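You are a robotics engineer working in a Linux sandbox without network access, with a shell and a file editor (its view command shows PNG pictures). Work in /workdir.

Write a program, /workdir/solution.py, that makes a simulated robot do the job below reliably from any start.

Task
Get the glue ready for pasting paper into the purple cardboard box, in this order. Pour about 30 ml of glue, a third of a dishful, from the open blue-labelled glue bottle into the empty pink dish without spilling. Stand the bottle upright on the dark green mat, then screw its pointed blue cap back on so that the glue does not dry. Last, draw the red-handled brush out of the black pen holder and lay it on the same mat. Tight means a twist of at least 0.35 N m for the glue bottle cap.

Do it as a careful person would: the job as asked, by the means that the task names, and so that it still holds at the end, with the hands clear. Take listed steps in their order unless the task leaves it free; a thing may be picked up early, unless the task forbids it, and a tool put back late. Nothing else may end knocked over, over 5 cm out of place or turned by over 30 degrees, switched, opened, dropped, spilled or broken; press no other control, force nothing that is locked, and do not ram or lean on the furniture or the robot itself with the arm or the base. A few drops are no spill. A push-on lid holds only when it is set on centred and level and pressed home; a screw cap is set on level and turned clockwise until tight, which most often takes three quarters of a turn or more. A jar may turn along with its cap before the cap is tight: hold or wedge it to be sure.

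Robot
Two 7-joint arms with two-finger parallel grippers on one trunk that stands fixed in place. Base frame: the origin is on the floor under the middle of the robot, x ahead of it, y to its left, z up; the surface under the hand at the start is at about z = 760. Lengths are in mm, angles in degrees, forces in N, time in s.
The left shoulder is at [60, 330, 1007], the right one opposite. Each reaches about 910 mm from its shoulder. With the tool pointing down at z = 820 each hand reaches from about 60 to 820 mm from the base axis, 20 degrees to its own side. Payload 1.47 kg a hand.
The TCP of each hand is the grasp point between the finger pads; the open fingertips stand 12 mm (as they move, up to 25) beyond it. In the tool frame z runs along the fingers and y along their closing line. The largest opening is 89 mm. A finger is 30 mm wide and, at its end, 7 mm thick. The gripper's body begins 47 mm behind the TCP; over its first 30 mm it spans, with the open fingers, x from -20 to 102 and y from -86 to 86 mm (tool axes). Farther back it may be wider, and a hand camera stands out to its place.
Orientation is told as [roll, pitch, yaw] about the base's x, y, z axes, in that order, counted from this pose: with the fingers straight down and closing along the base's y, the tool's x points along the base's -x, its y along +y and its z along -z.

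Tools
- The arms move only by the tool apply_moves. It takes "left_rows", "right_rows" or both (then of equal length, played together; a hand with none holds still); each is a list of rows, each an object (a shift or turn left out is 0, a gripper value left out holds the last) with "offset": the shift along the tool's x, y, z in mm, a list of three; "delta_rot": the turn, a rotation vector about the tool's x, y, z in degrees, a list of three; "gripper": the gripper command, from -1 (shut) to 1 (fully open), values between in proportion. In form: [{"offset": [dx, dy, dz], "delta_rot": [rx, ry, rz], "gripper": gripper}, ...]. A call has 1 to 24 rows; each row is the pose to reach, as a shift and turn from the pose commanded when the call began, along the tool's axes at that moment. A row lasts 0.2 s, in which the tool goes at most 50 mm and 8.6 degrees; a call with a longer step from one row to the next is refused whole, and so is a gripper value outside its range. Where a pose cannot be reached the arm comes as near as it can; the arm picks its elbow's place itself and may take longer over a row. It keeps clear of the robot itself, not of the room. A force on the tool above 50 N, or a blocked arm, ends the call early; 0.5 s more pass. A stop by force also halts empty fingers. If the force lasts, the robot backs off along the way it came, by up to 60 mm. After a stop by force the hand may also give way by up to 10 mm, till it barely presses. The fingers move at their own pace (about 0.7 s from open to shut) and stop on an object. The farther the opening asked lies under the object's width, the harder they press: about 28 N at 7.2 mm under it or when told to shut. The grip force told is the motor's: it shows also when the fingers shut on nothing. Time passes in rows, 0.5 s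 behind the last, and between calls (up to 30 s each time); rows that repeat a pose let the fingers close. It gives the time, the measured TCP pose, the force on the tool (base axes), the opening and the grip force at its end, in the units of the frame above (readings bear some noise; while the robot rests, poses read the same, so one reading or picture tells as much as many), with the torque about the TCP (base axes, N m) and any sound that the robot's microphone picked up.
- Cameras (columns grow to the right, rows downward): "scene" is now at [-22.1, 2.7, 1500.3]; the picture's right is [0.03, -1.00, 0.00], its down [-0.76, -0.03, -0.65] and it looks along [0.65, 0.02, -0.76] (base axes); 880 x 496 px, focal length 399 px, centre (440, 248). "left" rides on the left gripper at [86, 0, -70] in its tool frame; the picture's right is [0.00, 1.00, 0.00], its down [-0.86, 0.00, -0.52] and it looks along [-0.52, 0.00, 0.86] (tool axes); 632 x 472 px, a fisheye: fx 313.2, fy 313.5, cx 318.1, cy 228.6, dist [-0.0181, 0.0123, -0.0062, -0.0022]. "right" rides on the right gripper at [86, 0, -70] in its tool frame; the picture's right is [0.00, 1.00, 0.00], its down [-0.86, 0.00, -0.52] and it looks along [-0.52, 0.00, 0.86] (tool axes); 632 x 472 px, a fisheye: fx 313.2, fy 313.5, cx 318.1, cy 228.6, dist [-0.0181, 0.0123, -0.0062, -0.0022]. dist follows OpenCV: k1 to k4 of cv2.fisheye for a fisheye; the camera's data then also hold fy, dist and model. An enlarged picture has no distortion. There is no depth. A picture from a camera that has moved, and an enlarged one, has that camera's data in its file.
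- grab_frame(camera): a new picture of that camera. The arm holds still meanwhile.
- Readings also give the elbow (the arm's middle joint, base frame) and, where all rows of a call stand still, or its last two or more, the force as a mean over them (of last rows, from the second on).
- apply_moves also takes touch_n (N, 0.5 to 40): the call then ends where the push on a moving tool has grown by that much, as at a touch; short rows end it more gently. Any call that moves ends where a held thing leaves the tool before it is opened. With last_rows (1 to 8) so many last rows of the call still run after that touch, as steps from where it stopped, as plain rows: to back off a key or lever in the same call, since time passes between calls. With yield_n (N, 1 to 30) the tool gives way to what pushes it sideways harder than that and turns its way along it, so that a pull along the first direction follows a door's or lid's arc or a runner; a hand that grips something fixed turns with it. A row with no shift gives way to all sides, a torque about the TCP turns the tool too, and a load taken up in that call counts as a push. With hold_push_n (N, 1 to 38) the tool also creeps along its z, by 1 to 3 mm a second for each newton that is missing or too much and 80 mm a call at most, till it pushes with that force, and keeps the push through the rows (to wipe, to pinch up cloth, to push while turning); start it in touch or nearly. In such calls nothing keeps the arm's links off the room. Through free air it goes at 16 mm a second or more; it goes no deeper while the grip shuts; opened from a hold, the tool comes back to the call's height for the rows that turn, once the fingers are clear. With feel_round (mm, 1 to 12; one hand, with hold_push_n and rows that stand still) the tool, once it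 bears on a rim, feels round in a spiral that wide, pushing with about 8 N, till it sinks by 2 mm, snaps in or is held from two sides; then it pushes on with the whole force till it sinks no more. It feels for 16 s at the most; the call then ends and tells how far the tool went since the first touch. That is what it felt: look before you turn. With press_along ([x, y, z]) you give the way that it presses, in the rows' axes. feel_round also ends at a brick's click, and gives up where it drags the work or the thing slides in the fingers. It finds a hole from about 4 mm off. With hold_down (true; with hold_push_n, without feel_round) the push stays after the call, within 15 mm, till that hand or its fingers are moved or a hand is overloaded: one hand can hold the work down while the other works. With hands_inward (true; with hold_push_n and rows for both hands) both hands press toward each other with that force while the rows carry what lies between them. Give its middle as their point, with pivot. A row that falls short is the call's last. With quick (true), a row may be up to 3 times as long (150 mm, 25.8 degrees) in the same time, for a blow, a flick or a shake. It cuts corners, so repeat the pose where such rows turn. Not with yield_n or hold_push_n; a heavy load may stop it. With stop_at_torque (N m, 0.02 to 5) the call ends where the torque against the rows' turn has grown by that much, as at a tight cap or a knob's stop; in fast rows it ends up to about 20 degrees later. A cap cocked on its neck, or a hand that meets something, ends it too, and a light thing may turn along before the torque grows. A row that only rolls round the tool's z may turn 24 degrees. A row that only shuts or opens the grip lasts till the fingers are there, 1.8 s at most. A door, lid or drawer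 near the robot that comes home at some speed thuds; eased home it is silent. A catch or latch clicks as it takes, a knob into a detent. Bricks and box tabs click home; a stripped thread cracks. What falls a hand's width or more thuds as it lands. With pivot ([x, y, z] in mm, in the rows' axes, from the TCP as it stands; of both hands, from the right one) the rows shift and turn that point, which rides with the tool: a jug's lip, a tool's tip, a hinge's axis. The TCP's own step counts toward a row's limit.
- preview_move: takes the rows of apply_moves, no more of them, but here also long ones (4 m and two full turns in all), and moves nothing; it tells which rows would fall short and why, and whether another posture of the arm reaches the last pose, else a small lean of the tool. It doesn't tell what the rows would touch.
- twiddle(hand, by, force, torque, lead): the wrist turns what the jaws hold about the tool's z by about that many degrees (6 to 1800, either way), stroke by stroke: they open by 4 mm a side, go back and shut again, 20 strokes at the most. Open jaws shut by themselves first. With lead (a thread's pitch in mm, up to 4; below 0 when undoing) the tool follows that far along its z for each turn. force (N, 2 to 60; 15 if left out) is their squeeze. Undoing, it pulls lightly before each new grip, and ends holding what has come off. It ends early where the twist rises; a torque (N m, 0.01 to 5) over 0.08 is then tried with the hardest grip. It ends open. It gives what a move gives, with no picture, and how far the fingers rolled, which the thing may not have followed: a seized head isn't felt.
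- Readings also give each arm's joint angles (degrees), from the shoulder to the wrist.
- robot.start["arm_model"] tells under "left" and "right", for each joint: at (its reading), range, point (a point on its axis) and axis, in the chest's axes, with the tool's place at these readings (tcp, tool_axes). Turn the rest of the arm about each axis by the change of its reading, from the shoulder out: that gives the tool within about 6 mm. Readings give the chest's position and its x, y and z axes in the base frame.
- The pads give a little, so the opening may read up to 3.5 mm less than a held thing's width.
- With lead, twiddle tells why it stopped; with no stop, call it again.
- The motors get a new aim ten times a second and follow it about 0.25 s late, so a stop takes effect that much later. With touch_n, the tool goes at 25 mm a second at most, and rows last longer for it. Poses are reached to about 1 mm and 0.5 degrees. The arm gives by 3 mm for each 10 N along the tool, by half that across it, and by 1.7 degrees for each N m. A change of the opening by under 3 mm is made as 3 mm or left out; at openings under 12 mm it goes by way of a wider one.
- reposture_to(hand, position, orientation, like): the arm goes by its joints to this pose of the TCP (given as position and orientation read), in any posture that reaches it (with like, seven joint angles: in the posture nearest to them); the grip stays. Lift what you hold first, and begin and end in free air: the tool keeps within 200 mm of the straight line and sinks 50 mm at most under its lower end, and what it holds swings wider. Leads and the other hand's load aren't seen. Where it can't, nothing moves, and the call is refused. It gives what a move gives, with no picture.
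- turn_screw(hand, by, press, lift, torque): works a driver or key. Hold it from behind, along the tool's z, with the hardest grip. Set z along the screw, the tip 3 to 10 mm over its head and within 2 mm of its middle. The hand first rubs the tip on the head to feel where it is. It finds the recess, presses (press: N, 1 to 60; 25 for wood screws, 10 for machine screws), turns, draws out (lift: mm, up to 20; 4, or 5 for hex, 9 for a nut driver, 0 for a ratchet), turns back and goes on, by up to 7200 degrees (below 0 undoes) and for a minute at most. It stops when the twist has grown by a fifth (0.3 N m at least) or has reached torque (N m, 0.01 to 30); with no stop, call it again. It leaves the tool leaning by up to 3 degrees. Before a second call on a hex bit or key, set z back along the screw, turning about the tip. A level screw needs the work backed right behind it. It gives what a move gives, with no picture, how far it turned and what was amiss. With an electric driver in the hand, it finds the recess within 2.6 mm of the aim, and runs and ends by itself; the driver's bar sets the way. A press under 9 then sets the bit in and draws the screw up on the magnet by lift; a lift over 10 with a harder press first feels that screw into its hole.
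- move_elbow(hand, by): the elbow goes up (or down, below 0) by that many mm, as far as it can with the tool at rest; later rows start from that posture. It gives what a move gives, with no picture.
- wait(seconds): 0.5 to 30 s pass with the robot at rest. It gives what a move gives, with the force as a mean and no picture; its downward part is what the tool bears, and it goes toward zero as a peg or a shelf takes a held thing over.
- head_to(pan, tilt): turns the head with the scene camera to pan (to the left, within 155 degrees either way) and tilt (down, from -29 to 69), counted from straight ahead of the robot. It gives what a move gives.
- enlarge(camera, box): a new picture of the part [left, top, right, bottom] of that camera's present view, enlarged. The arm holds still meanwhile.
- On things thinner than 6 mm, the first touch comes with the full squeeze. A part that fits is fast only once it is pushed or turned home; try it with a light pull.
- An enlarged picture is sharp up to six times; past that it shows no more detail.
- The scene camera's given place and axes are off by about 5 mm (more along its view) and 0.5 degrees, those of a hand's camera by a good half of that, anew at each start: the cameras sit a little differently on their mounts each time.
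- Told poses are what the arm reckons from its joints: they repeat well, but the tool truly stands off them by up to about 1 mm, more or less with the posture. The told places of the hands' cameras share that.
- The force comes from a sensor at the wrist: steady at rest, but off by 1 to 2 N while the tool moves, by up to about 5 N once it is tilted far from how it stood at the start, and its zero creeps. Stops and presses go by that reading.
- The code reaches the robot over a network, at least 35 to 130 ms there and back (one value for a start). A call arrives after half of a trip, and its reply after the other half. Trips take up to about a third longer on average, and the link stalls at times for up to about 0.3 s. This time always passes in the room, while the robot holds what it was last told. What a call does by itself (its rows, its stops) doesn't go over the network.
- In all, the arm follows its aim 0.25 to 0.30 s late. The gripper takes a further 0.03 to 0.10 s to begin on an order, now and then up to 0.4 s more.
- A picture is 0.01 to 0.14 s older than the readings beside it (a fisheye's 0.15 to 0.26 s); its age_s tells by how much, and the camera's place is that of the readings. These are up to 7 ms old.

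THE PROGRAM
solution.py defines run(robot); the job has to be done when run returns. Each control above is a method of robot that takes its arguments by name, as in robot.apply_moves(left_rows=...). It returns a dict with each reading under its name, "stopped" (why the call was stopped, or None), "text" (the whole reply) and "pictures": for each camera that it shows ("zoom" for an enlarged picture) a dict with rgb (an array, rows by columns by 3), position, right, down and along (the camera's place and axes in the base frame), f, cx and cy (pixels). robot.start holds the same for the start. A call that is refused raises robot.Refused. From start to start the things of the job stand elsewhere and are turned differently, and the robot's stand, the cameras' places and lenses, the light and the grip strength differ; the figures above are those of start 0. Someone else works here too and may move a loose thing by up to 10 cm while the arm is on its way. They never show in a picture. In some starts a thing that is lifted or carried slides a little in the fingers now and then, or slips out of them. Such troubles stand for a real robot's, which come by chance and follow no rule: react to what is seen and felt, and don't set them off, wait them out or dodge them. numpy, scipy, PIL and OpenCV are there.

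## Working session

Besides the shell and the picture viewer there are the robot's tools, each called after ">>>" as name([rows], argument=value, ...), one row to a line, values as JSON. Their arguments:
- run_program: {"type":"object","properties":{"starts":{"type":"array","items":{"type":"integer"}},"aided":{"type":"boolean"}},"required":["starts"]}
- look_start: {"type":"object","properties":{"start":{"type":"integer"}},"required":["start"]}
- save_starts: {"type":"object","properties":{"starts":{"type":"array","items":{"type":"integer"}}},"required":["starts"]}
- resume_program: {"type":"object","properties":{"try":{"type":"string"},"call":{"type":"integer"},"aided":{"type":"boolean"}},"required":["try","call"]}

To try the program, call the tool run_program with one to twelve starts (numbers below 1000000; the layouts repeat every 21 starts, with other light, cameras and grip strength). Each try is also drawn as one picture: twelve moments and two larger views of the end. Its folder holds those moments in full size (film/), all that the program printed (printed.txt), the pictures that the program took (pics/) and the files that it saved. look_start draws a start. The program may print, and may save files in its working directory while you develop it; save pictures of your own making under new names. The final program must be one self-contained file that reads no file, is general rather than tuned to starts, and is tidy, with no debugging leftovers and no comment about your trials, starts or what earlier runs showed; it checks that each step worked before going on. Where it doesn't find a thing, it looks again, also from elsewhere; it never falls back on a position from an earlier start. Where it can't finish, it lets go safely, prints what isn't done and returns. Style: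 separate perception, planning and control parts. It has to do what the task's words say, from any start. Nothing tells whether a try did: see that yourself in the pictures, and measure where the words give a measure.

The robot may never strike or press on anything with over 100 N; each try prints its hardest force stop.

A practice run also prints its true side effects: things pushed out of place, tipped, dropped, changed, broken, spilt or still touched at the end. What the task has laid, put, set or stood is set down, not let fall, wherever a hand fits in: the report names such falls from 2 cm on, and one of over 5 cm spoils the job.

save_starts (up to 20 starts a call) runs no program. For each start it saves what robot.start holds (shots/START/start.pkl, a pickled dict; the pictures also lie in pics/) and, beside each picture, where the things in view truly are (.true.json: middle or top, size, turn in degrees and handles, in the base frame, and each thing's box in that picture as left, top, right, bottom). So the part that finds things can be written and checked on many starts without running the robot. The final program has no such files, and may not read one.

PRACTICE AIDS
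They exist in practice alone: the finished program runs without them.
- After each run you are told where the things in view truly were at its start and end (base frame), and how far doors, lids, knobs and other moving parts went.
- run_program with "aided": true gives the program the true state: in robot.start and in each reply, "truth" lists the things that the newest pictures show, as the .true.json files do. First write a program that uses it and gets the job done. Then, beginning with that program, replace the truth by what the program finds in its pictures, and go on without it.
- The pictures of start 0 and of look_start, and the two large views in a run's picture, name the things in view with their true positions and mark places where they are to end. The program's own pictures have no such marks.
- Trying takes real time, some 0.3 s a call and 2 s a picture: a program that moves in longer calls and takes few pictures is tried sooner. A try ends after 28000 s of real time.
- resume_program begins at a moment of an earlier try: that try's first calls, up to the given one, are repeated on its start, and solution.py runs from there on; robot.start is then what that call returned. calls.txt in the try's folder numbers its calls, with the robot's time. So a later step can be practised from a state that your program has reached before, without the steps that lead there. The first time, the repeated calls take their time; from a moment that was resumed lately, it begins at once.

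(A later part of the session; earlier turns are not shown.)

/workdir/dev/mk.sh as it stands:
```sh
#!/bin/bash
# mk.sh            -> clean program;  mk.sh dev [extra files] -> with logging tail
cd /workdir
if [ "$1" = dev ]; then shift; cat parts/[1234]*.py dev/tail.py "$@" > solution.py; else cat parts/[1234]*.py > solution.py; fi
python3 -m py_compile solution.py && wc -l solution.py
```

```bash
cd /workdir; dev/mk.sh; cp solution.py sol_v7.py; diff sol_v6.py sol_v7.py; awk 'length>120' solution.py | wc -l; python3 -m pyflakes solution.py 2>&1 | head; grep -n "truth\|open(\|pickle\|print(" solution.py; sed -n 1,20p solution.py
```

```text
1775 solution.py
61,62c61,62
<     """A pose at origin whose z is axis, reached from the upright by the shortest turn."""
<     hinge = np.cross(Z, axis)
---
>     """A pose at origin whose z is axis, reached from straight down by the shortest turn."""
>     hinge = np.cross(-Z, axis)
65c65
<     return shift(origin) @ turn(hinge, angle_between(Z, axis))
---
>     return shift(origin) @ turn(hinge, angle_between(-Z, axis)) @ turn(X, 180)
1107a1108,1116
> def add_brush(ways, scene, roll, others):
>     """Extend ways that have chosen a style by taking the brush, drawing it out and laying it down."""
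>     rod = scene.brush
>     ways.go(lambda style: brush_approach(rod, style) + drawing_out(rod, brush_grip(rod, style)),
>             gripper_balls(40), Obstacles(scene.blocks(), others))
>     hold = np.linalg.inv(brush_grip(rod, brush_styles(rod, roll)[0])) @ brush_pose(rod)
>     return add_laying(ways, scene, hold, others)
> 
> 
1109,1114c1118,1122
<     """A plan to take the brush by its handle, draw it out and lay it down."""
<     rod, around, balls = scene.brush, Obstacles(scene.blocks(), others), gripper_balls(40)
<     styles = brush_styles(rod, roll)
<     ways = Ways.leaping(arm, posture, styles, lambda style: brush_approach(rod, style)[0], balls, around)
<     ways.go(lambda style: brush_approach(rod, style)[1:] + drawing_out(rod, brush_grip(rod, style)), balls, around)
<     return add_laying(ways, scene, np.linalg.inv(brush_grip(rod, styles[0])) @ brush_pose(rod), others).best()
---
>     """A plan to look at the brush from near by, take it by its handle and lay it on the mat."""
>     rod = scene.brush
>     ways = Ways.leaping(arm, posture, brush_styles(rod, roll), lambda style: brush_approach(rod, style)[0],
>                         gripper_balls(40), Obstacles(scene.blocks(), others))
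>     return add_brush(ways, scene, roll, others).best()
1719c1727
<         style, heading = plan.choices
---
>         style, heading = self.approach_brush(hand, plan)
1721,1724d1728
<         hand.open_to(40)
<         hand.leap(brush_approach(rod, style)[0], plan.first)
<         for nearness in (0, 1):
<             rod = self.measure_brush(hand, rod, brush_approach(rod, style)[nearness])
1741,1743c1745,1761
<     def measure_brush(self, hand, rod, pose):
<         """The brush's handle as seen from both sides of a pose."""
<         strokes = []
---
>     def approach_brush(self, hand, plan):
>         """Come before the brush; gives the style and the heading, chosen anew by how it is seen from near by."""
>         scene, style = self.scene, plan.choices[0]
>         roll = style[1]
>         hand.open_to(40)
>         hand.leap(brush_approach(scene.brush, style)[0], plan.first)
>         self.measure_brush(hand, brush_approach(scene.brush, style)[0])
>         ways = add_brush(hand.ways().branch(brush_styles(scene.brush, roll)), scene, roll, self.other(hand).body())
>         style, heading = required(ways.best(), 'draw the brush out').choices
>         far, near, _ = brush_approach(scene.brush, style)
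>         hand.move([far])
>         self.measure_brush(hand, near)
>         return style, heading
> 
>     def measure_brush(self, hand, pose):
>         """Note the brush's handle as it is seen from both sides of a pose."""
>         rod, strokes = self.scene.brush, []
1750,1751c1768,1769
<                 self.memory.close['brush'] = seen
<                 return seen
---
>                 self.scene.brush = self.memory.close['brush'] = seen
>                 return
0
python3.13: No module named pyflakes
1388:                print(f'Trouble: {trouble}')
1421:                    print(f'Trouble while letting go: {trouble}')
1775:    print('Not done: ' + '; '.join(left) if left else 'All steps are done.')
"""Pour glue into the dish, stand and cap the bottle on the mat, and lay the brush beside it.

Lengths are in mm, angles in degrees, and poses are 4 x 4 matrices in the robot's base frame.
The file has four parts: geometry, perception, planning and control.
"""
import itertools
from collections import namedtuple
from contextlib import closing

import cv2
import numpy as np
from scipy.spatial.transform import Rotation

TABLE = 760.0
MAT_TOP = 765.0
MAT_DEPTH = 300.0
MAT_WIDTH = 440.0
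BOTTLE_HEIGHT = 148.0
BOTTLE_RADIUS = 26.0
NECK_RADIUS = 11.0
```

>>> run_program(starts=[245,246,247,248,249,250,251,252,253,254,255,256])

```text
start 245: the program ran to its end; ended at 361 s after 241 calls; force stops 0; side effects: none; picture: runs/035_start245/film.png
truly, at the start (base frame, mm): glue bottle middle [287.0, -83.0, 834.0], turned 6.0 degrees; mixing dish middle [321.0, 267.0, 777.0], turned 13.0 degrees; craft mat middle [779.0, 136.0, 764.0], turned -90.0 degrees; glue brush middle [816.0, -257.0, 851.0], turned 0.0 degrees; alcohol bottle cap middle [510.0, -340.0, 863.0], turned -100.0 degrees; glue bottle cap middle [380.0, -180.0, 781.0], turned -90.0 degrees; bow middle [489.0, -162.0, 765.0], turned -95.0 degrees; alcohol bottle middle [510.0, -340.0, 814.0], turned -100.0 degrees; lime paint cap middle [604.0, -227.0, 806.0], turned 140.0 degrees; white paint cap middle [632.0, -229.0, 824.0], turned 130.0 degrees; pen middle [559.0, -264.0, 763.0], turned 164.0 degrees; paint bottle middle [604.0, -227.0, 784.0], turned 140.0 degrees; paint bottle middle [632.0, -229.0, 793.0], turned 130.0 degrees; cardboard offcut middle [649.0, -159.0, 761.0], turned -90.0 degrees; rolled paper middle [672.0, -160.0, 781.0], its own corners [[756.0, -118.0, 793.0], [755.0, -173.0, 790.0], [595.0, -213.0, 787.0], [601.0, -174.0, 801.0]], 26% lying open; plastic palette middle [652.0, -277.0, 761.0], turned -90.0 degrees
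truly, at the end (base frame, mm): glue bottle middle [668.0, 93.0, 839.0], turned 95.0 degrees; mixing dish middle [321.0, 267.0, 777.0], turned 13.0 degrees; craft mat middle [779.0, 136.0, 764.0], turned -90.0 degrees; glue brush middle [737.0, 24.0, 771.0], turned -53.0 degrees; alcohol bottle cap middle [510.0, -340.0, 863.0], turned -100.0 degrees; cardboard scrap middle [270.0, -500.0, 762.0], turned -65.0 degrees; alcohol bottle middle [510.0, -340.0, 814.0], turned -100.0 degrees; lid panel middle [544.0, 500.0, 762.0], turned -90.0 degrees
truly, parts that move: glue gun trigger turns from 0 (shut) to 24 (open) degrees: -0 at the start, -0 to -0 on the way, -0 at the end
All steps are done.

start 246: the program ran to its end; ended at 402 s after 260 calls; force stops 0; side effects: none; picture: runs/035_start246/film.png
truly, at the start (base frame, mm): glue bottle middle [398.0, -35.0, 834.0], turned 103.0 degrees; mixing dish middle [358.0, 275.0, 777.0], turned 55.0 degrees; craft mat middle [779.0, 137.0, 764.0], turned -90.0 degrees; glue brush middle [816.0, -256.0, 851.0], turned 0.0 degrees; stirring stick middle [490.0, 210.0, 761.0], turned -93.0 degrees; burnisher middle [555.0, 203.0, 764.0], turned -86.0 degrees; glue bottle cap middle [380.0, -180.0, 781.0], turned -90.0 degrees; alcohol bottle cap middle [510.0, -340.0, 863.0], turned -100.0 degrees; foam strip middle [614.0, 187.0, 761.0], turned 84.0 degrees; bow middle [489.0, -162.0, 765.0], turned -95.0 degrees; alcohol bottle middle [510.0, -340.0, 814.0], turned -100.0 degrees; lime paint cap middle [604.0, -227.0, 806.0], turned 140.0 degrees; white paint cap middle [632.0, -229.0, 824.0], turned 130.0 degrees; pen middle [559.0, -264.0, 763.0], turned 164.0 degrees; paint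 bottle middle [604.0, -227.0, 784.0], turned 140.0 degrees; paint bottle middle [632.0, -229.0, 793.0], turned 130.0 degrees
truly, at the end (base frame, mm): glue bottle middle [668.0, 88.0, 839.0], turned -171.0 degrees; mixing dish middle [358.0, 275.0, 777.0], turned 55.0 degrees; craft mat middle [779.0, 137.0, 764.0], turned -90.0 degrees; glue brush middle [741.0, 26.0, 771.0], turned -54.0 degrees; alcohol bottle cap middle [510.0, -340.0, 863.0], turned -100.0 degrees; cardboard scrap middle [270.0, -500.0, 762.0], turned -65.0 degrees; alcohol bottle middle [510.0, -340.0, 814.0], turned -100.0 degrees; lid panel middle [544.0, 500.0, 762.0], turned -90.0 degrees
truly, parts that move: glue gun trigger turns from 0 (shut) to 24 (open) degrees: -0 at the start, -0 to -0 on the way, -0 at the end
All steps are done.

start 247: the program ran to its end; ended at 338 s after 231 calls; force stops 0; side effects: none; picture: runs/035_start247/film.png
truly, at the start (base frame, mm): glue bottle middle [410.0, 9.0, 834.0], turned 8.0 degrees; mixing dish middle [370.0, 146.0, 777.0], turned -109.0 degrees; craft mat middle [829.0, 186.0, 764.0], turned -90.0 degrees; glue brush middle [866.0, -207.0, 851.0], turned 0.0 degrees; glue bottle cap middle [430.0, -130.0, 781.0], turned -90.0 degrees; stirring stick middle [540.0, 260.0, 761.0], turned -93.0 degrees; alcohol bottle cap middle [560.0, -290.0, 863.0], turned -100.0 degrees; burnisher middle [605.0, 253.0, 764.0], turned -86.0 degrees; bow middle [539.0, -112.0, 765.0], turned -95.0 degrees; alcohol bottle middle [560.0, -290.0, 814.0], turned -100.0 degrees; foam strip middle [664.0, 237.0, 761.0], turned 84.0 degrees; lime paint cap middle [654.0, -177.0, 806.0], turned 140.0 degrees; white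 paint cap middle [682.0, -179.0, 824.0], turned 130.0 degrees; pen middle [609.0, -214.0, 763.0], turned 164.0 degrees; paint bottle middle [654.0, -177.0, 784.0], turned 140.0 degrees; paint bottle middle [682.0, -179.0, 793.0], turned 130.0 degrees
truly, at the end (base frame, mm): glue bottle middle [715.0, 142.0, 839.0], turned 74.0 degrees; mixing dish middle [370.0, 146.0, 777.0], turned -109.0 degrees; craft mat middle [829.0, 186.0, 764.0], turned -90.0 degrees; glue brush middle [809.0, 20.0, 771.0], turned -84.0 degrees; cardboard scrap middle [320.0, -450.0, 762.0], turned -65.0 degrees; alcohol bottle cap middle [560.0, -290.0, 863.0], turned -100.0 degrees; alcohol bottle middle [560.0, -290.0, 814.0], turned -100.0 degrees
truly, parts that move: glue gun trigger turns from 0 (shut) to 24 (open) degrees: -0 at the start, -0 to -0 on the way, -0 at the end
All steps are done.

start 248: the program ran to its end; ended at 387 s after 253 calls; force stops 0; side effects: none; picture: runs/035_start248/film.png
truly, at the start (base frame, mm): glue bottle middle [311.0, -28.0, 834.0], turned 86.0 degrees; mixing dish middle [422.0, 147.0, 777.0], turned 43.0 degrees; craft mat middle [779.0, 187.0, 764.0], turned -90.0 degrees; glue brush middle [816.0, -206.0, 851.0], turned 0.0 degrees; alcohol bottle cap middle [510.0, -290.0, 863.0], turned -100.0 degrees; glue bottle cap middle [380.0, -130.0, 781.0], turned -90.0 degrees; alcohol bottle middle [510.0, -290.0, 814.0], turned -100.0 degrees; bow middle [489.0, -112.0, 765.0], turned -95.0 degrees; lime paint cap middle [604.0, -177.0, 806.0], turned 140.0 degrees; white paint cap middle [632.0, -179.0, 824.0], turned 130.0 degrees; pen middle [559.0, -214.0, 763.0], turned 164.0 degrees; paint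 bottle middle [604.0, -177.0, 784.0], turned 140.0 degrees; paint bottle middle [632.0, -179.0, 793.0], turned 130.0 degrees; cardboard offcut middle [649.0, -109.0, 761.0], turned -90.0 degrees; rolled paper middle [672.0, -109.0, 781.0], its own corners [[756.0, -67.0, 793.0], [755.0, -123.0, 790.0], [595.0, -162.0, 787.0], [601.0, -124.0, 801.0]], 26% lying open; plastic palette middle [652.0, -227.0, 761.0], turned -90.0 degrees
truly, at the end (base frame, mm): glue bottle middle [668.0, 136.0, 839.0], turned 165.0 degrees; mixing dish middle [422.0, 147.0, 777.0], turned 43.0 degrees; craft mat middle [779.0, 187.0, 764.0], turned -90.0 degrees; glue brush middle [737.0, 70.0, 771.0], turned -53.0 degrees; cardboard scrap middle [270.0, -450.0, 762.0], turned -65.0 degrees; alcohol bottle cap middle [510.0, -290.0, 863.0], turned -100.0 degrees; alcohol bottle middle [510.0, -290.0, 814.0], turned -100.0 degrees; lid panel middle [544.0, 550.0, 762.0], turned -90.0 degrees; glue gun cord middle [539.0, -612.0, 765.0]
truly, parts that move: glue gun trigger turns from 0 (shut) to 24 (open) degrees: -0 at the start, -0 to -0 on the way, -0 at the end
All steps are done.

start 249: the program ran to its end; ended at 564 s after 359 calls; force stops 0; side effects: none; picture: runs/035_start249/film.png
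truly, at the start (base frame, mm): glue bottle middle [311.0, -204.0, 834.0], turned -67.0 degrees; mixing dish middle [411.0, 193.0, 777.0], turned -67.0 degrees; craft mat middle [779.0, 86.0, 764.0], turned -90.0 degrees; glue brush middle [816.0, -307.0, 851.0], turned 0.0 degrees; stirring stick middle [490.0, 160.0, 761.0], turned -93.0 degrees; glue bottle cap middle [380.0, -230.0, 781.0], turned -90.0 degrees; alcohol bottle cap middle [510.0, -390.0, 863.0], turned -100.0 degrees; burnisher middle [555.0, 153.0, 764.0], turned -86.0 degrees; foam strip middle [614.0, 137.0, 761.0], turned 84.0 degrees; bow middle [489.0, -212.0, 765.0], turned -95.0 degrees; alcohol bottle middle [510.0, -390.0, 814.0], turned -100.0 degrees; lime paint cap middle [604.0, -277.0, 806.0], turned 140.0 degrees; white paint cap middle [632.0, -279.0, 824.0], turned 130.0 degrees; pen middle [559.0, -314.0, 763.0], turned 164.0 degrees; paint bottle middle [604.0, -277.0, 784.0], turned 140.0 degrees
truly, at the end (base frame, mm): glue bottle middle [667.0, 39.0, 839.0], turned 12.0 degrees; mixing dish middle [411.0, 193.0, 777.0], turned -67.0 degrees; craft mat middle [779.0, 86.0, 764.0], turned -90.0 degrees; glue brush middle [739.0, -28.0, 771.0], turned -53.0 degrees; alcohol bottle cap middle [510.0, -390.0, 863.0], turned -100.0 degrees; cardboard scrap middle [270.0, -550.0, 762.0], turned -65.0 degrees; alcohol bottle middle [510.0, -390.0, 814.0], turned -100.0 degrees; lid panel middle [544.0, 450.0, 762.0], turned -90.0 degrees
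truly, parts that move: glue gun trigger turns from 0 (shut) to 24 (open) degrees: -0 at the start, -0 to -0 on the way, -0 at the end
Trouble: stopped in row 9 (left hand): the held thing left the tool; the commanded pose is now the measured one
Trouble: stopped in row 20 (right hand): the held thing left the tool; the commanded pose is now the measured one
All steps are done.

start 250: the program ran to its end; ended at 430 s after 294 calls; force stops 0; side effects: none; picture: runs/035_start250/film.png
truly, at the start (base frame, mm): glue bottle middle [411.0, -95.0, 834.0], turned -113.0 degrees; mixing dish middle [283.0, 154.0, 777.0], turned -179.0 degrees; craft mat middle [779.0, 136.0, 764.0], turned -90.0 degrees; glue brush middle [816.0, -257.0, 851.0], turned 0.0 degrees; alcohol bottle cap middle [510.0, -340.0, 863.0], turned -100.0 degrees; alcohol bottle middle [510.0, -340.0, 814.0], turned -100.0 degrees; glue bottle cap middle [380.0, -180.0, 781.0], turned -90.0 degrees; white paint cap middle [632.0, -229.0, 824.0], turned 130.0 degrees; lime paint cap middle [604.0, -227.0, 806.0], turned 140.0 degrees; bow middle [489.0, -162.0, 765.0], turned -95.0 degrees; pen middle [559.0, -264.0, 763.0], turned 164.0 degrees; paint bottle middle [604.0, -227.0, 784.0], turned 140.0 degrees; stirring stick middle [490.0, 210.0, 761.0], turned -93.0 degrees; paint bottle middle [632.0, -229.0, 793.0], turned 130.0 degrees; burnisher middle [555.0, 203.0, 764.0], turned -86.0 degrees
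truly, at the end (base frame, mm): glue bottle middle [667.0, 86.0, 839.0], turned -54.0 degrees; mixing dish middle [283.0, 154.0, 777.0], turned -179.0 degrees; craft mat middle [779.0, 136.0, 764.0], turned -90.0 degrees; glue brush middle [740.0, 26.0, 771.0], turned -54.0 degrees; alcohol bottle cap middle [510.0, -340.0, 863.0], turned -100.0 degrees; cardboard scrap middle [270.0, -500.0, 762.0], turned -65.0 degrees; alcohol bottle middle [510.0, -340.0, 814.0], turned -100.0 degrees; lid panel middle [544.0, 500.0, 762.0], turned -90.0 degrees
truly, parts that move: glue gun trigger turns from 0 (shut) to 24 (open) degrees: -0 at the start, -0 to -0 on the way, -0 at the end
Trouble: stopped in row 5 (left hand): the held thing left the tool; the commanded pose is now the measured one
All steps are done.

start 251: the program ran to its end; ended at 364 s after 240 calls; force stops 0; side effects: none; picture: runs/035_start251/film.png
truly, at the start (base frame, mm): glue bottle middle [433.0, 61.0, 834.0], turned 174.0 degrees; mixing dish middle [329.0, 22.0, 777.0], turned -59.0 degrees; craft mat middle [779.0, 137.0, 764.0], turned -90.0 degrees; glue brush middle [816.0, -256.0, 851.0], turned 0.0 degrees; alcohol bottle cap middle [510.0, -340.0, 863.0], turned -100.0 degrees; glue bottle cap middle [380.0, -180.0, 781.0], turned -90.0 degrees; bow middle [489.0, -162.0, 765.0], turned -95.0 degrees; lime paint cap middle [604.0, -227.0, 806.0], turned 140.0 degrees; white paint cap middle [632.0, -229.0, 824.0], turned 130.0 degrees; alcohol bottle middle [510.0, -340.0, 814.0], turned -100.0 degrees; paint bottle middle [604.0, -227.0, 784.0], turned 140.0 degrees; pen middle [559.0, -264.0, 763.0], turned 164.0 degrees; paint bottle middle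 [632.0, -229.0, 793.0], turned 130.0 degrees; stirring stick middle [490.0, 210.0, 761.0], turned -93.0 degrees; cardboard offcut middle [649.0, -159.0, 761.0], turned -90.0 degrees; rolled paper middle [672.0, -159.0, 781.0], its own corners [[756.0, -117.0, 793.0], [755.0, -173.0, 790.0], [595.0, -212.0, 787.0], [601.0, -174.0, 801.0]], 26% lying open
truly, at the end (base frame, mm): glue bottle middle [669.0, 83.0, 839.0], turned 151.0 degrees; mixing dish middle [329.0, 22.0, 777.0], turned -59.0 degrees; craft mat middle [779.0, 137.0, 764.0], turned -90.0 degrees; glue brush middle [736.0, 26.0, 771.0], turned -54.0 degrees; alcohol bottle cap middle [510.0, -340.0, 863.0], turned -100.0 degrees; cardboard scrap middle [270.0, -500.0, 762.0], turned -65.0 degrees; alcohol bottle middle [510.0, -340.0, 814.0], turned -100.0 degrees; lid panel middle [544.0, 500.0, 762.0], turned -90.0 degrees
truly, parts that move: glue gun trigger turns from 0 (shut) to 24 (open) degrees: -0 at the start, -0 to -0 on the way, -0 at the end
All steps are done.

start 252: the program ran to its end; ended at 291 s after 232 calls; force stops 0; side effects: none; picture: runs/035_start252/film.png
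truly, at the start (base frame, mm): glue bottle middle [530.0, 39.0, 834.0], turned -81.0 degrees; mixing dish middle [304.0, 167.0, 777.0], turned -107.0 degrees; craft mat middle [779.0, 186.0, 764.0], turned -90.0 degrees; glue brush middle [816.0, -207.0, 851.0], turned 0.0 degrees; stirring stick middle [490.0, 260.0, 761.0], turned -93.0 degrees; burnisher middle [555.0, 253.0, 764.0], turned -86.0 degrees; alcohol bottle cap middle [510.0, -290.0, 863.0], turned -100.0 degrees; foam strip middle [614.0, 237.0, 761.0], turned 84.0 degrees; glue bottle cap middle [380.0, -130.0, 781.0], turned -90.0 degrees; bow middle [489.0, -112.0, 765.0], turned -95.0 degrees; alcohol bottle middle [510.0, -290.0, 814.0], turned -100.0 degrees; lime paint cap middle [604.0, -177.0, 806.0], turned 140.0 degrees; white paint cap middle [632.0, -179.0, 824.0], turned 130.0 degrees; pen middle [559.0, -214.0, 763.0], turned 164.0 degrees; paint bottle middle [604.0, -177.0, 784.0], turned 140.0 degrees; paint bottle middle [632.0, -179.0, 793.0], turned 130.0 degrees
truly, at the end (base frame, mm): glue bottle middle [664.0, 142.0, 839.0], turned -29.0 degrees; mixing dish middle [304.0, 167.0, 777.0], turned -107.0 degrees; craft mat middle [779.0, 186.0, 764.0], turned -90.0 degrees; glue brush middle [816.0, -207.0, 851.0], turned 0.0 degrees; cardboard scrap middle [270.0, -450.0, 762.0], turned -65.0 degrees; alcohol bottle cap middle [510.0, -290.0, 863.0], turned -100.0 degrees; alcohol bottle middle [510.0, -290.0, 814.0], turned -100.0 degrees; lid panel middle [544.0, 550.0, 762.0], turned -90.0 degrees; glue gun cord middle [539.0, -612.0, 765.0]
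Trouble: stopped in row 19 (left hand): the held thing left the tool; the commanded pose is now the measured one
Trouble: no clear way to fetch the cap
Trouble: no clear way to fetch the cap
Trouble: no clear way to fetch the cap
Trouble: no clear way to fetch the cap
Trouble: no clear way to fetch the cap
Trouble: no clear way to fetch the cap
Trouble: no clear way to fetch the cap
Trouble: no clear way to fetch the cap
Trouble: no clear way to fetch the cap
Trouble: no clear way to fetch the cap
Trouble: no clear way to fetch the cap
Trouble: no clear way to fetch the cap
Not done: screw the cap on; lay the brush on the mat

start 253: the program ran to its end; ended at 356 s after 231 calls; force stops 0; side effects: none; picture: runs/035_start253/film.png
truly, at the start (base frame, mm): glue bottle middle [421.0, 162.0, 834.0], turned -20.0 degrees; mixing dish middle [369.0, 6.0, 777.0], turned -10.0 degrees; craft mat middle [779.0, 186.0, 764.0], turned -90.0 degrees; glue brush middle [816.0, -207.0, 851.0], turned 0.0 degrees; alcohol bottle cap middle [510.0, -290.0, 863.0], turned -100.0 degrees; alcohol bottle middle [510.0, -290.0, 814.0], turned -100.0 degrees; glue bottle cap middle [380.0, -130.0, 781.0], turned -90.0 degrees; bow middle [489.0, -112.0, 765.0], turned -95.0 degrees; lime paint cap middle [604.0, -177.0, 806.0], turned 140.0 degrees; white paint cap middle [632.0, -179.0, 824.0], turned 130.0 degrees; pen middle [559.0, -214.0, 763.0], turned 164.0 degrees; paint bottle middle [604.0, -177.0, 784.0], turned 140.0 degrees; paint bottle middle [632.0, -179.0, 793.0], turned 130.0 degrees; cardboard offcut middle [649.0, -109.0, 761.0], turned -90.0 degrees; rolled paper middle [672.0, -110.0, 781.0], its own corners [[756.0, -68.0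, 793.0], [755.0, -123.0, 790.0], [595.0, -163.0, 787.0], [601.0, -124.0, 801.0]], 26% lying open; plastic palette middle [652.0, -227.0, 761.0], turned -90.0 degrees
truly, at the end (base frame, mm): glue bottle middle [664.0, 134.0, 839.0], turned -59.0 degrees; mixing dish middle [369.0, 6.0, 777.0], turned -10.0 degrees; craft mat middle [779.0, 186.0, 764.0], turned -90.0 degrees; glue brush middle [739.0, 77.0, 771.0], turned -53.0 degrees; cardboard scrap middle [270.0, -450.0, 762.0], turned -65.0 degrees; alcohol bottle cap middle [510.0, -290.0, 863.0], turned -100.0 degrees; alcohol bottle middle [510.0, -290.0, 814.0], turned -100.0 degrees; lid panel middle [544.0, 550.0, 762.0], turned -90.0 degrees; glue gun cord middle [539.0, -612.0, 765.0]
truly, parts that move: glue gun trigger turns from 0 (shut) to 24 (open) degrees: -0 at the start, -0 to -0 on the way, -0 at the end
All steps are done.

start 254: the program ran to its end; ended at 5250 s after 2817 calls; force stops 0; side effects: none; picture: runs/035_start254/film.png
truly, at the start (base frame, mm): glue bottle middle [344.0, -155.0, 834.0], turned 75.0 degrees; mixing dish middle [240.0, 110.0, 777.0], turned 158.0 degrees; craft mat middle [779.0, 87.0, 764.0], turned -90.0 degrees; glue brush middle [816.0, -306.0, 851.0], turned 0.0 degrees; alcohol bottle cap middle [510.0, -390.0, 863.0], turned -100.0 degrees; alcohol bottle middle [510.0, -390.0, 814.0], turned -100.0 degrees; lime paint cap middle [604.0, -277.0, 806.0], turned 140.0 degrees; white paint cap middle [632.0, -279.0, 824.0], turned 130.0 degrees; glue bottle cap middle [380.0, -230.0, 781.0], turned -90.0 degrees; pen middle [559.0, -314.0, 763.0], turned 164.0 degrees; bow middle [489.0, -212.0, 765.0], turned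 -95.0 degrees; paint bottle middle [604.0, -277.0, 784.0], turned 140.0 degrees; paint bottle middle [632.0, -279.0, 793.0], turned 130.0 degrees; plastic palette middle [652.0, -327.0, 761.0], turned -90.0 degrees; glitter glue tube middle [669.0, -316.0, 768.0], turned 71.0 degrees; cardboard offcut middle [649.0, -209.0, 761.0], turned -90.0 degrees
truly, at the end (base frame, mm): glue bottle middle [667.0, 36.0, 839.0], turned 135.0 degrees; mixing dish middle [240.0, 110.0, 777.0], turned 158.0 degrees; craft mat middle [779.0, 87.0, 764.0], turned -90.0 degrees; glue brush middle [816.0, -306.0, 851.0], turned 0.0 degrees; alcohol bottle cap middle [510.0, -390.0, 863.0], turned -100.0 degrees; cardboard scrap middle [270.0, -550.0, 762.0], turned -65.0 degrees; alcohol bottle middle [510.0, -390.0, 814.0], turned -100.0 degrees; glue bottle cap middle [380.0, -230.0, 781.0], turned -90.0 degrees; lid panel middle [544.0, 450.0, 762.0], turned -90.0 degrees
Trouble: the glue bottle has slipped
Trouble: too little glue comes out
Trouble: the glue bottle has slipped
Trouble: stopped in row 3 (right hand): the held thing left the tool; the commanded pose is now the measured one
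Trouble: too little glue comes out
Trouble: too little glue comes out
Trouble: too little glue comes out
Trouble: too little glue comes out
Trouble: too little glue comes out
Trouble: the glue bottle has slipped
Trouble: too little glue comes out
Trouble: too little glue comes out
Trouble: too little glue comes out
Trouble: the glue bottle has slipped
Not done: pour the glue; stand the bottle on the mat; screw the cap on; lay the brush on the mat

start 255: the program ran to its end; ended at 352 s after 230 calls; force stops 0; side effects: none; picture: runs/035_start255/film.png
truly, at the start (base frame, mm): glue bottle middle [298.0, -124.0, 834.0], turned 86.0 degrees; mixing dish middle [338.0, 7.0, 777.0], turned -15.0 degrees; craft mat middle [779.0, 86.0, 764.0], turned -90.0 degrees; glue brush middle [816.0, -307.0, 851.0], turned 0.0 degrees; alcohol bottle cap middle [510.0, -390.0, 863.0], turned -100.0 degrees; stirring stick middle [490.0, 160.0, 761.0], turned -93.0 degrees; glue bottle cap middle [380.0, -230.0, 781.0], turned -90.0 degrees; alcohol bottle middle [510.0, -390.0, 814.0], turned -100.0 degrees; burnisher middle [555.0, 153.0, 764.0], turned -86.0 degrees; foam strip middle [614.0, 137.0, 761.0], turned 84.0 degrees; bow middle [489.0, -212.0, 765.0], turned -95.0 degrees; lime paint cap middle [604.0, -277.0, 806.0], turned 140.0 degrees; white paint cap middle [632.0, -279.0, 824.0], turned 130.0 degrees; pen middle [559.0, -314.0, 763.0], turned 164.0 degrees; paint bottle middle [604.0, -277.0, 784.0], turned 140.0 degrees; paint bottle middle [632.0, -279.0, 793.0], turned 130.0 degrees
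truly, at the end (base frame, mm): glue bottle middle [664.0, 33.0, 839.0], turned -174.0 degrees; mixing dish middle [338.0, 7.0, 777.0], turned -15.0 degrees; craft mat middle [779.0, 86.0, 764.0], turned -90.0 degrees; glue brush middle [742.0, -29.0, 771.0], turned -55.0 degrees; alcohol bottle cap middle [510.0, -390.0, 863.0], turned -100.0 degrees; cardboard scrap middle [270.0, -550.0, 762.0], turned -65.0 degrees; alcohol bottle middle [510.0, -390.0, 814.0], turned -100.0 degrees; lid panel middle [544.0, 450.0, 762.0], turned -90.0 degrees
truly, parts that move: glue gun trigger turns from 0 (shut) to 24 (open) degrees: -0 at the start, -0 to -0 on the way, -0 at the end
All steps are done.

start 256: the program ran to its end; ended at 388 s after 254 calls; force stops 0; side effects: none; picture: runs/035_start256/film.png
truly, at the start (base frame, mm): glue bottle middle [530.0, 72.0, 834.0], turned 7.0 degrees; mixing dish middle [345.0, 93.0, 777.0], turned 54.0 degrees; craft mat middle [779.0, 186.0, 764.0], turned -90.0 degrees; glue brush middle [816.0, -207.0, 851.0], turned 0.0 degrees; alcohol bottle cap middle [510.0, -290.0, 863.0], turned -100.0 degrees; glue bottle cap middle [380.0, -130.0, 781.0], turned -90.0 degrees; bow middle [489.0, -112.0, 765.0], turned -95.0 degrees; lime paint cap middle [604.0, -177.0, 806.0], turned 140.0 degrees; white paint cap middle [632.0, -179.0, 824.0], turned 130.0 degrees; alcohol bottle middle [510.0, -290.0, 814.0], turned -100.0 degrees; paint bottle middle [604.0, -177.0, 784.0], turned 140.0 degrees; pen middle [559.0, -214.0, 763.0], turned 164.0 degrees; paint bottle middle [632.0, -179.0, 793.0], turned 130.0 degrees; cardboard offcut middle [649.0, -109.0, 761.0], turned -90.0 degrees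; rolled paper middle [672.0, -110.0, 781.0], its own corners [[756.0, -68.0, 793.0], [755.0, -123.0, 790.0], [595.0, -163.0, 787.0], [601.0, -124.0, 801.0]], 26% lying open; plastic palette middle [652.0, -227.0, 761.0], turned -90.0 degrees
truly, at the end (base frame, mm): glue bottle middle [665.0, 136.0, 839.0], turned 35.0 degrees; mixing dish middle [345.0, 93.0, 777.0], turned 54.0 degrees; craft mat middle [779.0, 186.0, 764.0], turned -90.0 degrees; glue brush middle [735.0, 69.0, 771.0], turned -54.0 degrees; cardboard scrap middle [270.0, -450.0, 762.0], turned -65.0 degrees; alcohol bottle cap middle [510.0, -290.0, 863.0], turned -100.0 degrees; alcohol bottle middle [510.0, -290.0, 814.0], turned -100.0 degrees; lid panel middle [544.0, 550.0, 762.0], turned -90.0 degrees; glue gun cord middle [539.0, -612.0, 765.0]
truly, parts that move: glue gun trigger turns from 0 (shut) to 24 (open) degrees: -0 at the start, -0 to -0 on the way, -0 at the end
All steps are done.
```

View /workdir/runs/035_start254/film.png

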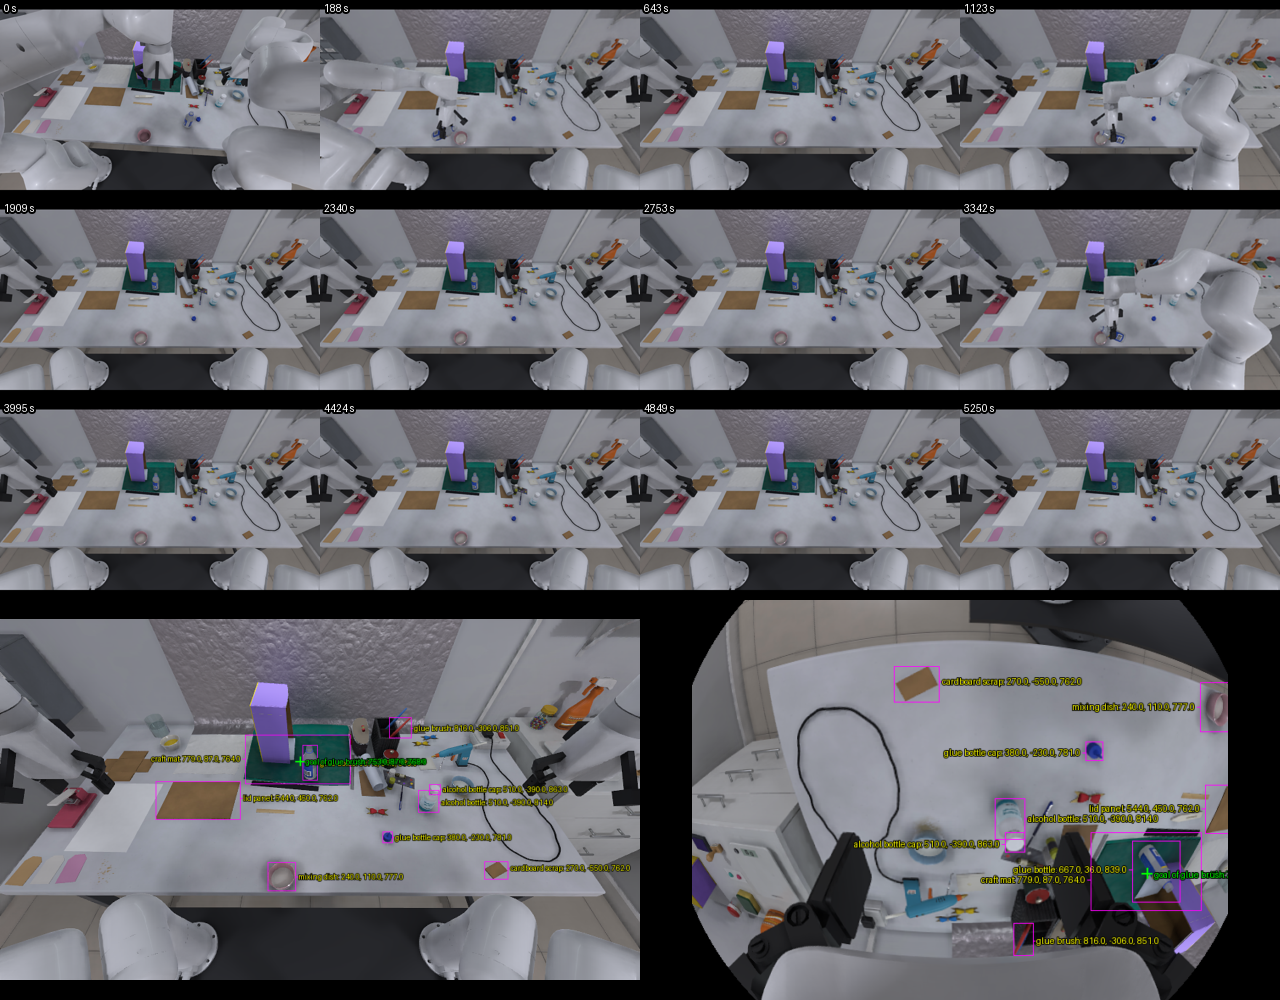

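View /workdir/runs/035_start252/film.png

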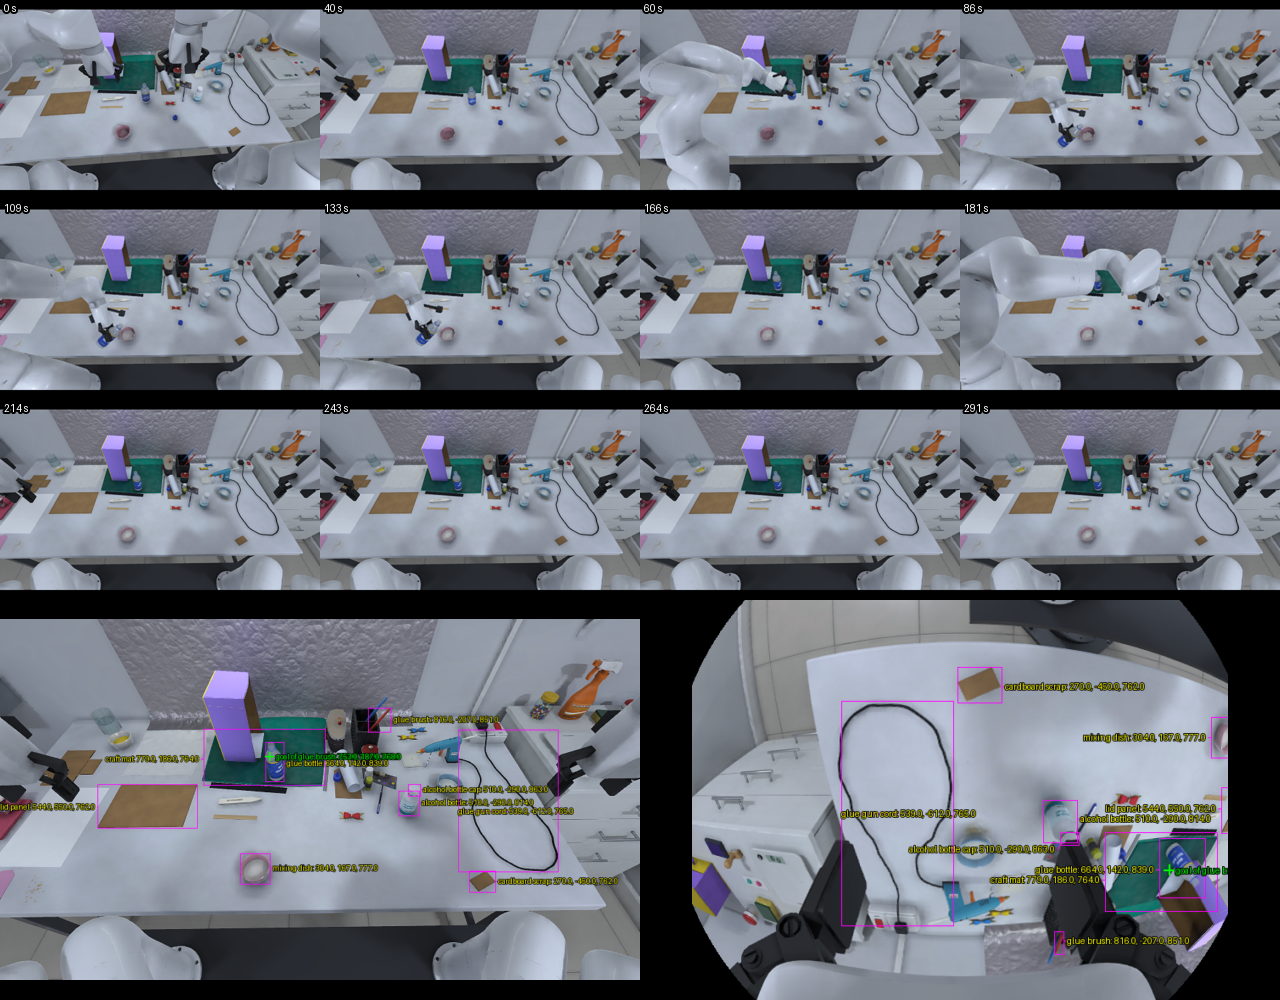

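```bash
cd /workdir; sed -n 400,590p parts/4_control.py; sed -n '/^def first_tilt/,/^def cap_grip/p' parts/3_planning.py | head -70
```

```text
        if (hand.pose @ bottle.check())[2, 3] < foot[2] + CARRY_HEIGHT - 15:
            raise Trouble('the bottle has slid down in the fingers')
        return bottle, weight

    def pour(self, hand, bottle, weight):
        """Bring the bottle over the dish and pour; if the dish has been moved, go after it."""
        for _ in range(3):
            hold, dish, others = bottle.check(), self.scene.feet[DISH.name], self.other(hand).body()
            ways = add_landing(add_pour(hand.ways(), self.scene, hold, others), self.scene, hold, others)
            style = required(ways.best(), 'pour').choices[0]
            hand.move([upright_over(dish, style, hold), looking_over(dish, style, hold)], CAREFUL)
            try:
                if self.pour_portions(hand, bottle, weight, style):
                    return
            finally:
                if bottle.in_hand():
                    hand.move([looking_over(dish, style, bottle.hold), upright_over(dish, style, bottle.hold)], CAREFUL)
        raise Trouble('the dish does not stay in one place')

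    def pour_portions(self, hand, bottle, weight, style):
        """Pour in portions, with a look into the dish before each; false if the dish is not as planned."""
        planned = self.scene.feet[DISH.name]
        for _ in range(16):
            hold = bottle.check()
            view, dish = self.confirm(hand, DISH, 150)
            if apart(dish, planned) > 35:
                return False
            self.poured = glue_in_dish(hand.camera.closer(view, dish + DISH_HEIGHT * Z, 60), dish)
            if self.poured >= ENOUGH:
                return True
            tilt = first_tilt(weight) if self.portion is None else next_tilt(self.portion, hold, self.poured)
            self.portion, way = Portion(tilt, hold, self.poured), tipping(dish, style, tilt, hold)
            hand.move(way, CAREFUL)
            hand.rest(5)
            hand.move(way[-2::-1], CAREFUL)
            hand.rest(3)    # for the thread of glue to break
            hand.move([looking_over(dish, style, hold)], CAREFUL)
            hand.rest(4)    # for the pool to level
        raise Trouble('too little glue comes out')

    def stand_bottle(self, hand, bottle):
        """Set the bottle on the mat, and learn from its known place how far off the head's camera sees."""
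        bottle.follow()
        hold = bottle.hold
        ways = add_landing(hand.ways(), self.scene, hold, self.other(hand).body())
        heading = required(ways.best(), 'the mat').choices[0]
        hand.move(bottle_landing(place(self.scene.mat, BOTTLE_SPOT), heading, hold)[:1], CAREFUL)
        corner = find_mat_corner(hand.camera.view(), self.scene.mat)
        spot = place(self.scene.mat, corner + BOTTLE_SPOT)
        hand.move(bottle_landing(spot, heading, hold)[1:2], CAREFUL)
        bottle.follow()
        hand.move([raised(bottle_landing(spot, heading, bottle.hold)[2], 15)], CAREFUL)
        if not hand.feel_down(45):
            raise Trouble('the bottle did not meet the mat')
        hand.open_to(89)
        hand.move(backing_off(hand.pose), CAREFUL)
        self.survey(BOTTLE)
        error = (spot - self.scene.feet[BOTTLE.name]) * [1, 1, 0]
        self.head.correct(error if apart(error, corner) < 20 else corner)

    # ---------------------------------------------------------------------- the cap

    def screw_cap(self):
        if self.scene.bottle_top is CAP_ON:
            hand, heading = self.return_to_cap()
        elif not self.scene.cap_is_fallen() and (choice := self.choose(plan_cap)):
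            hand, heading = self.put_cap_on(*choice)
        else:
            self.fetch_cap()
            return
        self.tighten(hand, heading)
        hand.move([raised(hand.pose, 75)], CAREFUL)
        self.release_bottle(self.other(hand))
        hand.move([shift([-120, 0, 40]) @ hand.pose])

    def fetch_cap(self):
        """Stand a stray cap up where it last stood."""
        spot = self.scene.feet[CAP.name] if self.cap_spot is None else self.cap_spot
        hand, plan = required(self.choose(plan_fetching_cap, (spot,)), 'fetch the cap')
        pickup, spin = plan.choices
        hand.open_to(50)
        hand.leap(raised(stray_cap_grip(self.scene, pickup), 150), plan.first)
        for height in (70, 0):
            self.confirm(hand, CAP)
            hand.settle(raised(stray_cap_grip(self.scene, pickup), height))
        hand.shut_on(CAP.name, 2 * CAP_RADIUS - 1)
        hand.move(fetching(self.scene, pickup, spot, spin), CAREFUL)
        hand.let_go()

    def put_cap_on(self, hand, plan):
        """Take the cap and start it on the steadied bottle; gives the hand and its heading there."""
        heading, bottle = plan.choices[1], self.scene.feet[BOTTLE.name]
        cap = self.take_cap(hand, plan)
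        way = [raised(hand.pose, 10), *carrying(hand.pose, bottle), *neck_approach(bottle, heading, cap.hold)]
        hand.move(way, CAREFUL)
        try:
            self.steady_bottle(hand, heading)
            if not any(self.seat_cap(hand, cap, heading) for _ in range(3)):
                raise Trouble('the cap does not go on the neck')
        except Trouble:
            if cap.in_hand():
                self.release_bottle(self.other(hand))
                hand.move([raised(hand.pose, 20), *way[::-1]], CAREFUL)
            raise
        return hand, heading

    def return_to_cap(self):
        """Go to a cap that is on the bottle but not yet tight; gives the hand and its heading there."""
        hand, plan = required(self.choose(plan_tightening), 'reach the cap')
        (first_heading, heading), foot = plan.choices, self.scene.feet[BOTTLE.name]
        hand.open_to(50)
        hand.leap(neck_approach(foot, first_heading)[0], plan.first)
        hand.move(neck_approach(foot, heading), CAREFUL)
        self.steady_bottle(hand, heading)
        foot = self.find_neck(hand)
        hand.move([over_mouth(foot, heading, 40)], CAREFUL)
        hand.settle(over_mouth(foot, heading, -11))
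        return hand, heading

    def take_cap(self, hand, plan):
        """Take the upright cap by its skirt; gives it as a load."""
        heading = plan.choices[0]
        hand.open_to(60)
        hand.leap(raised(cap_grip(self.scene.feet[CAP.name], heading), 200), plan.first)
        _, foot = self.confirm(hand, CAP)
        hand.move([raised(cap_grip(foot, heading), 55)])
        _, self.cap_spot = self.confirm(hand, CAP, 15)
        hand.move([raised(cap_grip(self.cap_spot, heading), 15)], CAREFUL)
        hand.settle(cap_grip(self.cap_spot, heading))
        hand.shut_on(CAP.name, 2 * CAP_RADIUS - 1)
        return Load(hand, CAP.name, HELD_CAP, gripped(hand.pose, shift(self.cap_spot) @ turn(Z, heading)))

    def find_neck(self, hand):
        """Where the bottle stands, told from its top under the hand."""
        scene = self.scene
        foot = hand.camera.find_top(hand.camera.view(), scene.bottle_top, scene.feet[BOTTLE.name], 9)
        if foot is None:
            raise Trouble('the bottle is no longer where it was seen')
        scene.feet[BOTTLE.name] = foot
        return foot

    def steady_bottle(self, hand, heading):
        """Have the free hand hold the bottle while the other screws."""
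        helper, foot = self.other(hand), self.find_neck(hand)
        turning = screwing_body(hand.arm, hand.posture, foot, heading)
        plan = required(plan_steadying(helper.arm, helper.posture, self.scene, hand.body(), turning), 'hold the bottle')
        helper.open_to(76)
        helper.leap(steadying(foot, plan.choices[0])[0], plan.first)
        helper.move([steadying(foot, plan.choices[0])[1]], CAREFUL)
        foot = self.find_neck(hand)
        helper.settle(steadying(foot, plan.choices[0])[2])
        helper.shut_on(BOTTLE.name, 2 * BOTTLE_RADIUS - 1)

    def release_bottle(self, helper):
        if apart(helper.pose[:3, 3], self.scene.feet[BOTTLE.name]) < 150:
            helper.open_to(76)
            helper.move(stepping_back(helper.pose), CAREFUL)
        helper.park()

    def seat_cap(self, hand, cap, heading):
        """Set the cap level on the neck and give it a first stroke; if it sticks, lift it off again."""
        hand.settle(over_mouth(self.find_neck(hand), heading + STROKE / 2, 45, cap.check()))
        foot, hold = self.find_neck(hand), cap.check()
        hand.move([over_mouth(foot, heading + STROKE / 2, 12, hold)], CAREFUL)
        hand.settle(over_mouth(foot, heading + STROKE / 2, 6, hold))

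        def depth():
            return foot[2] + BOTTLE_HEIGHT - (hand.pose @ hold)[2, 3]

        hand.feel_down(24)
        if depth() < 7:
            hand.play([{}] * 3, hold_push_n=8, feel_round=4, press_along=(-hand.pose[2, :3]).tolist())
        seated = hand.pose
        if 7 <= depth() < 16:
            axis = self.scene.feet[BOTTLE.name] = self.scene.grounded((seated @ hold)[:3, 3])
            if not hand.move(screwing(seated, axis, STROKE), CAREFUL, stop_at_torque=TIGHT):
                return True
        hand.move([seated, raised(seated, 60)], CAREFUL)
        return False

    def tighten(self, hand, heading):
        """Turn the cap clockwise, stroke by stroke, until it bears more than the tight twist."""
        axis = self.scene.feet[BOTTLE.name]
        hand.open_to(2 * CAP_RADIUS + 10)
        for _ in range(14):
            back = (heading + STROKE / 2 - azimuth(hand.pose[:3, 2]) + 180) % 360 - 180
            hand.move([turn_about(axis, Z, angle) @ hand.pose for angle in np.linspace(0, back, 9)[1:]])
            hand.shut_on(CAP.name, 2 * CAP_RADIUS - 1)
            slack, twist = hand.twist(), 0.0
            if hand.move(screwing(hand.pose, axis, STROKE), CAREFUL, stop_at_torque=TIGHT):
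                for _ in range(12):
def first_tilt(weight):
    """The tilt at which a bottle of this weight gives a small first portion."""
    return float(np.clip(84 - 7 * (weight - 1.7), 72, 84.5))


def next_tilt(last, hold, poured):
    """The tilt for the portion after the last; the steps shrink as the dish fills, since thick glue lags.

    Once the dish's floor is covered, a portion may heap up there without showing from above.
    A bottle that has swung in the pads meanwhile has a less certain tilt, so it begins lower.
    """
    if last.onto > FLOOR_COVERED:
        poured = max(poured, last.onto + 6)
    swing = angle_between(last.hold[:3, 2], hold[:3, 2])
    return min(MOST_TILT, last.tilt - 0.6 * swing + float(np.clip((WANTED - poured) / 12, 0.3, 2.5)))


def cap_grip(foot, heading):
```

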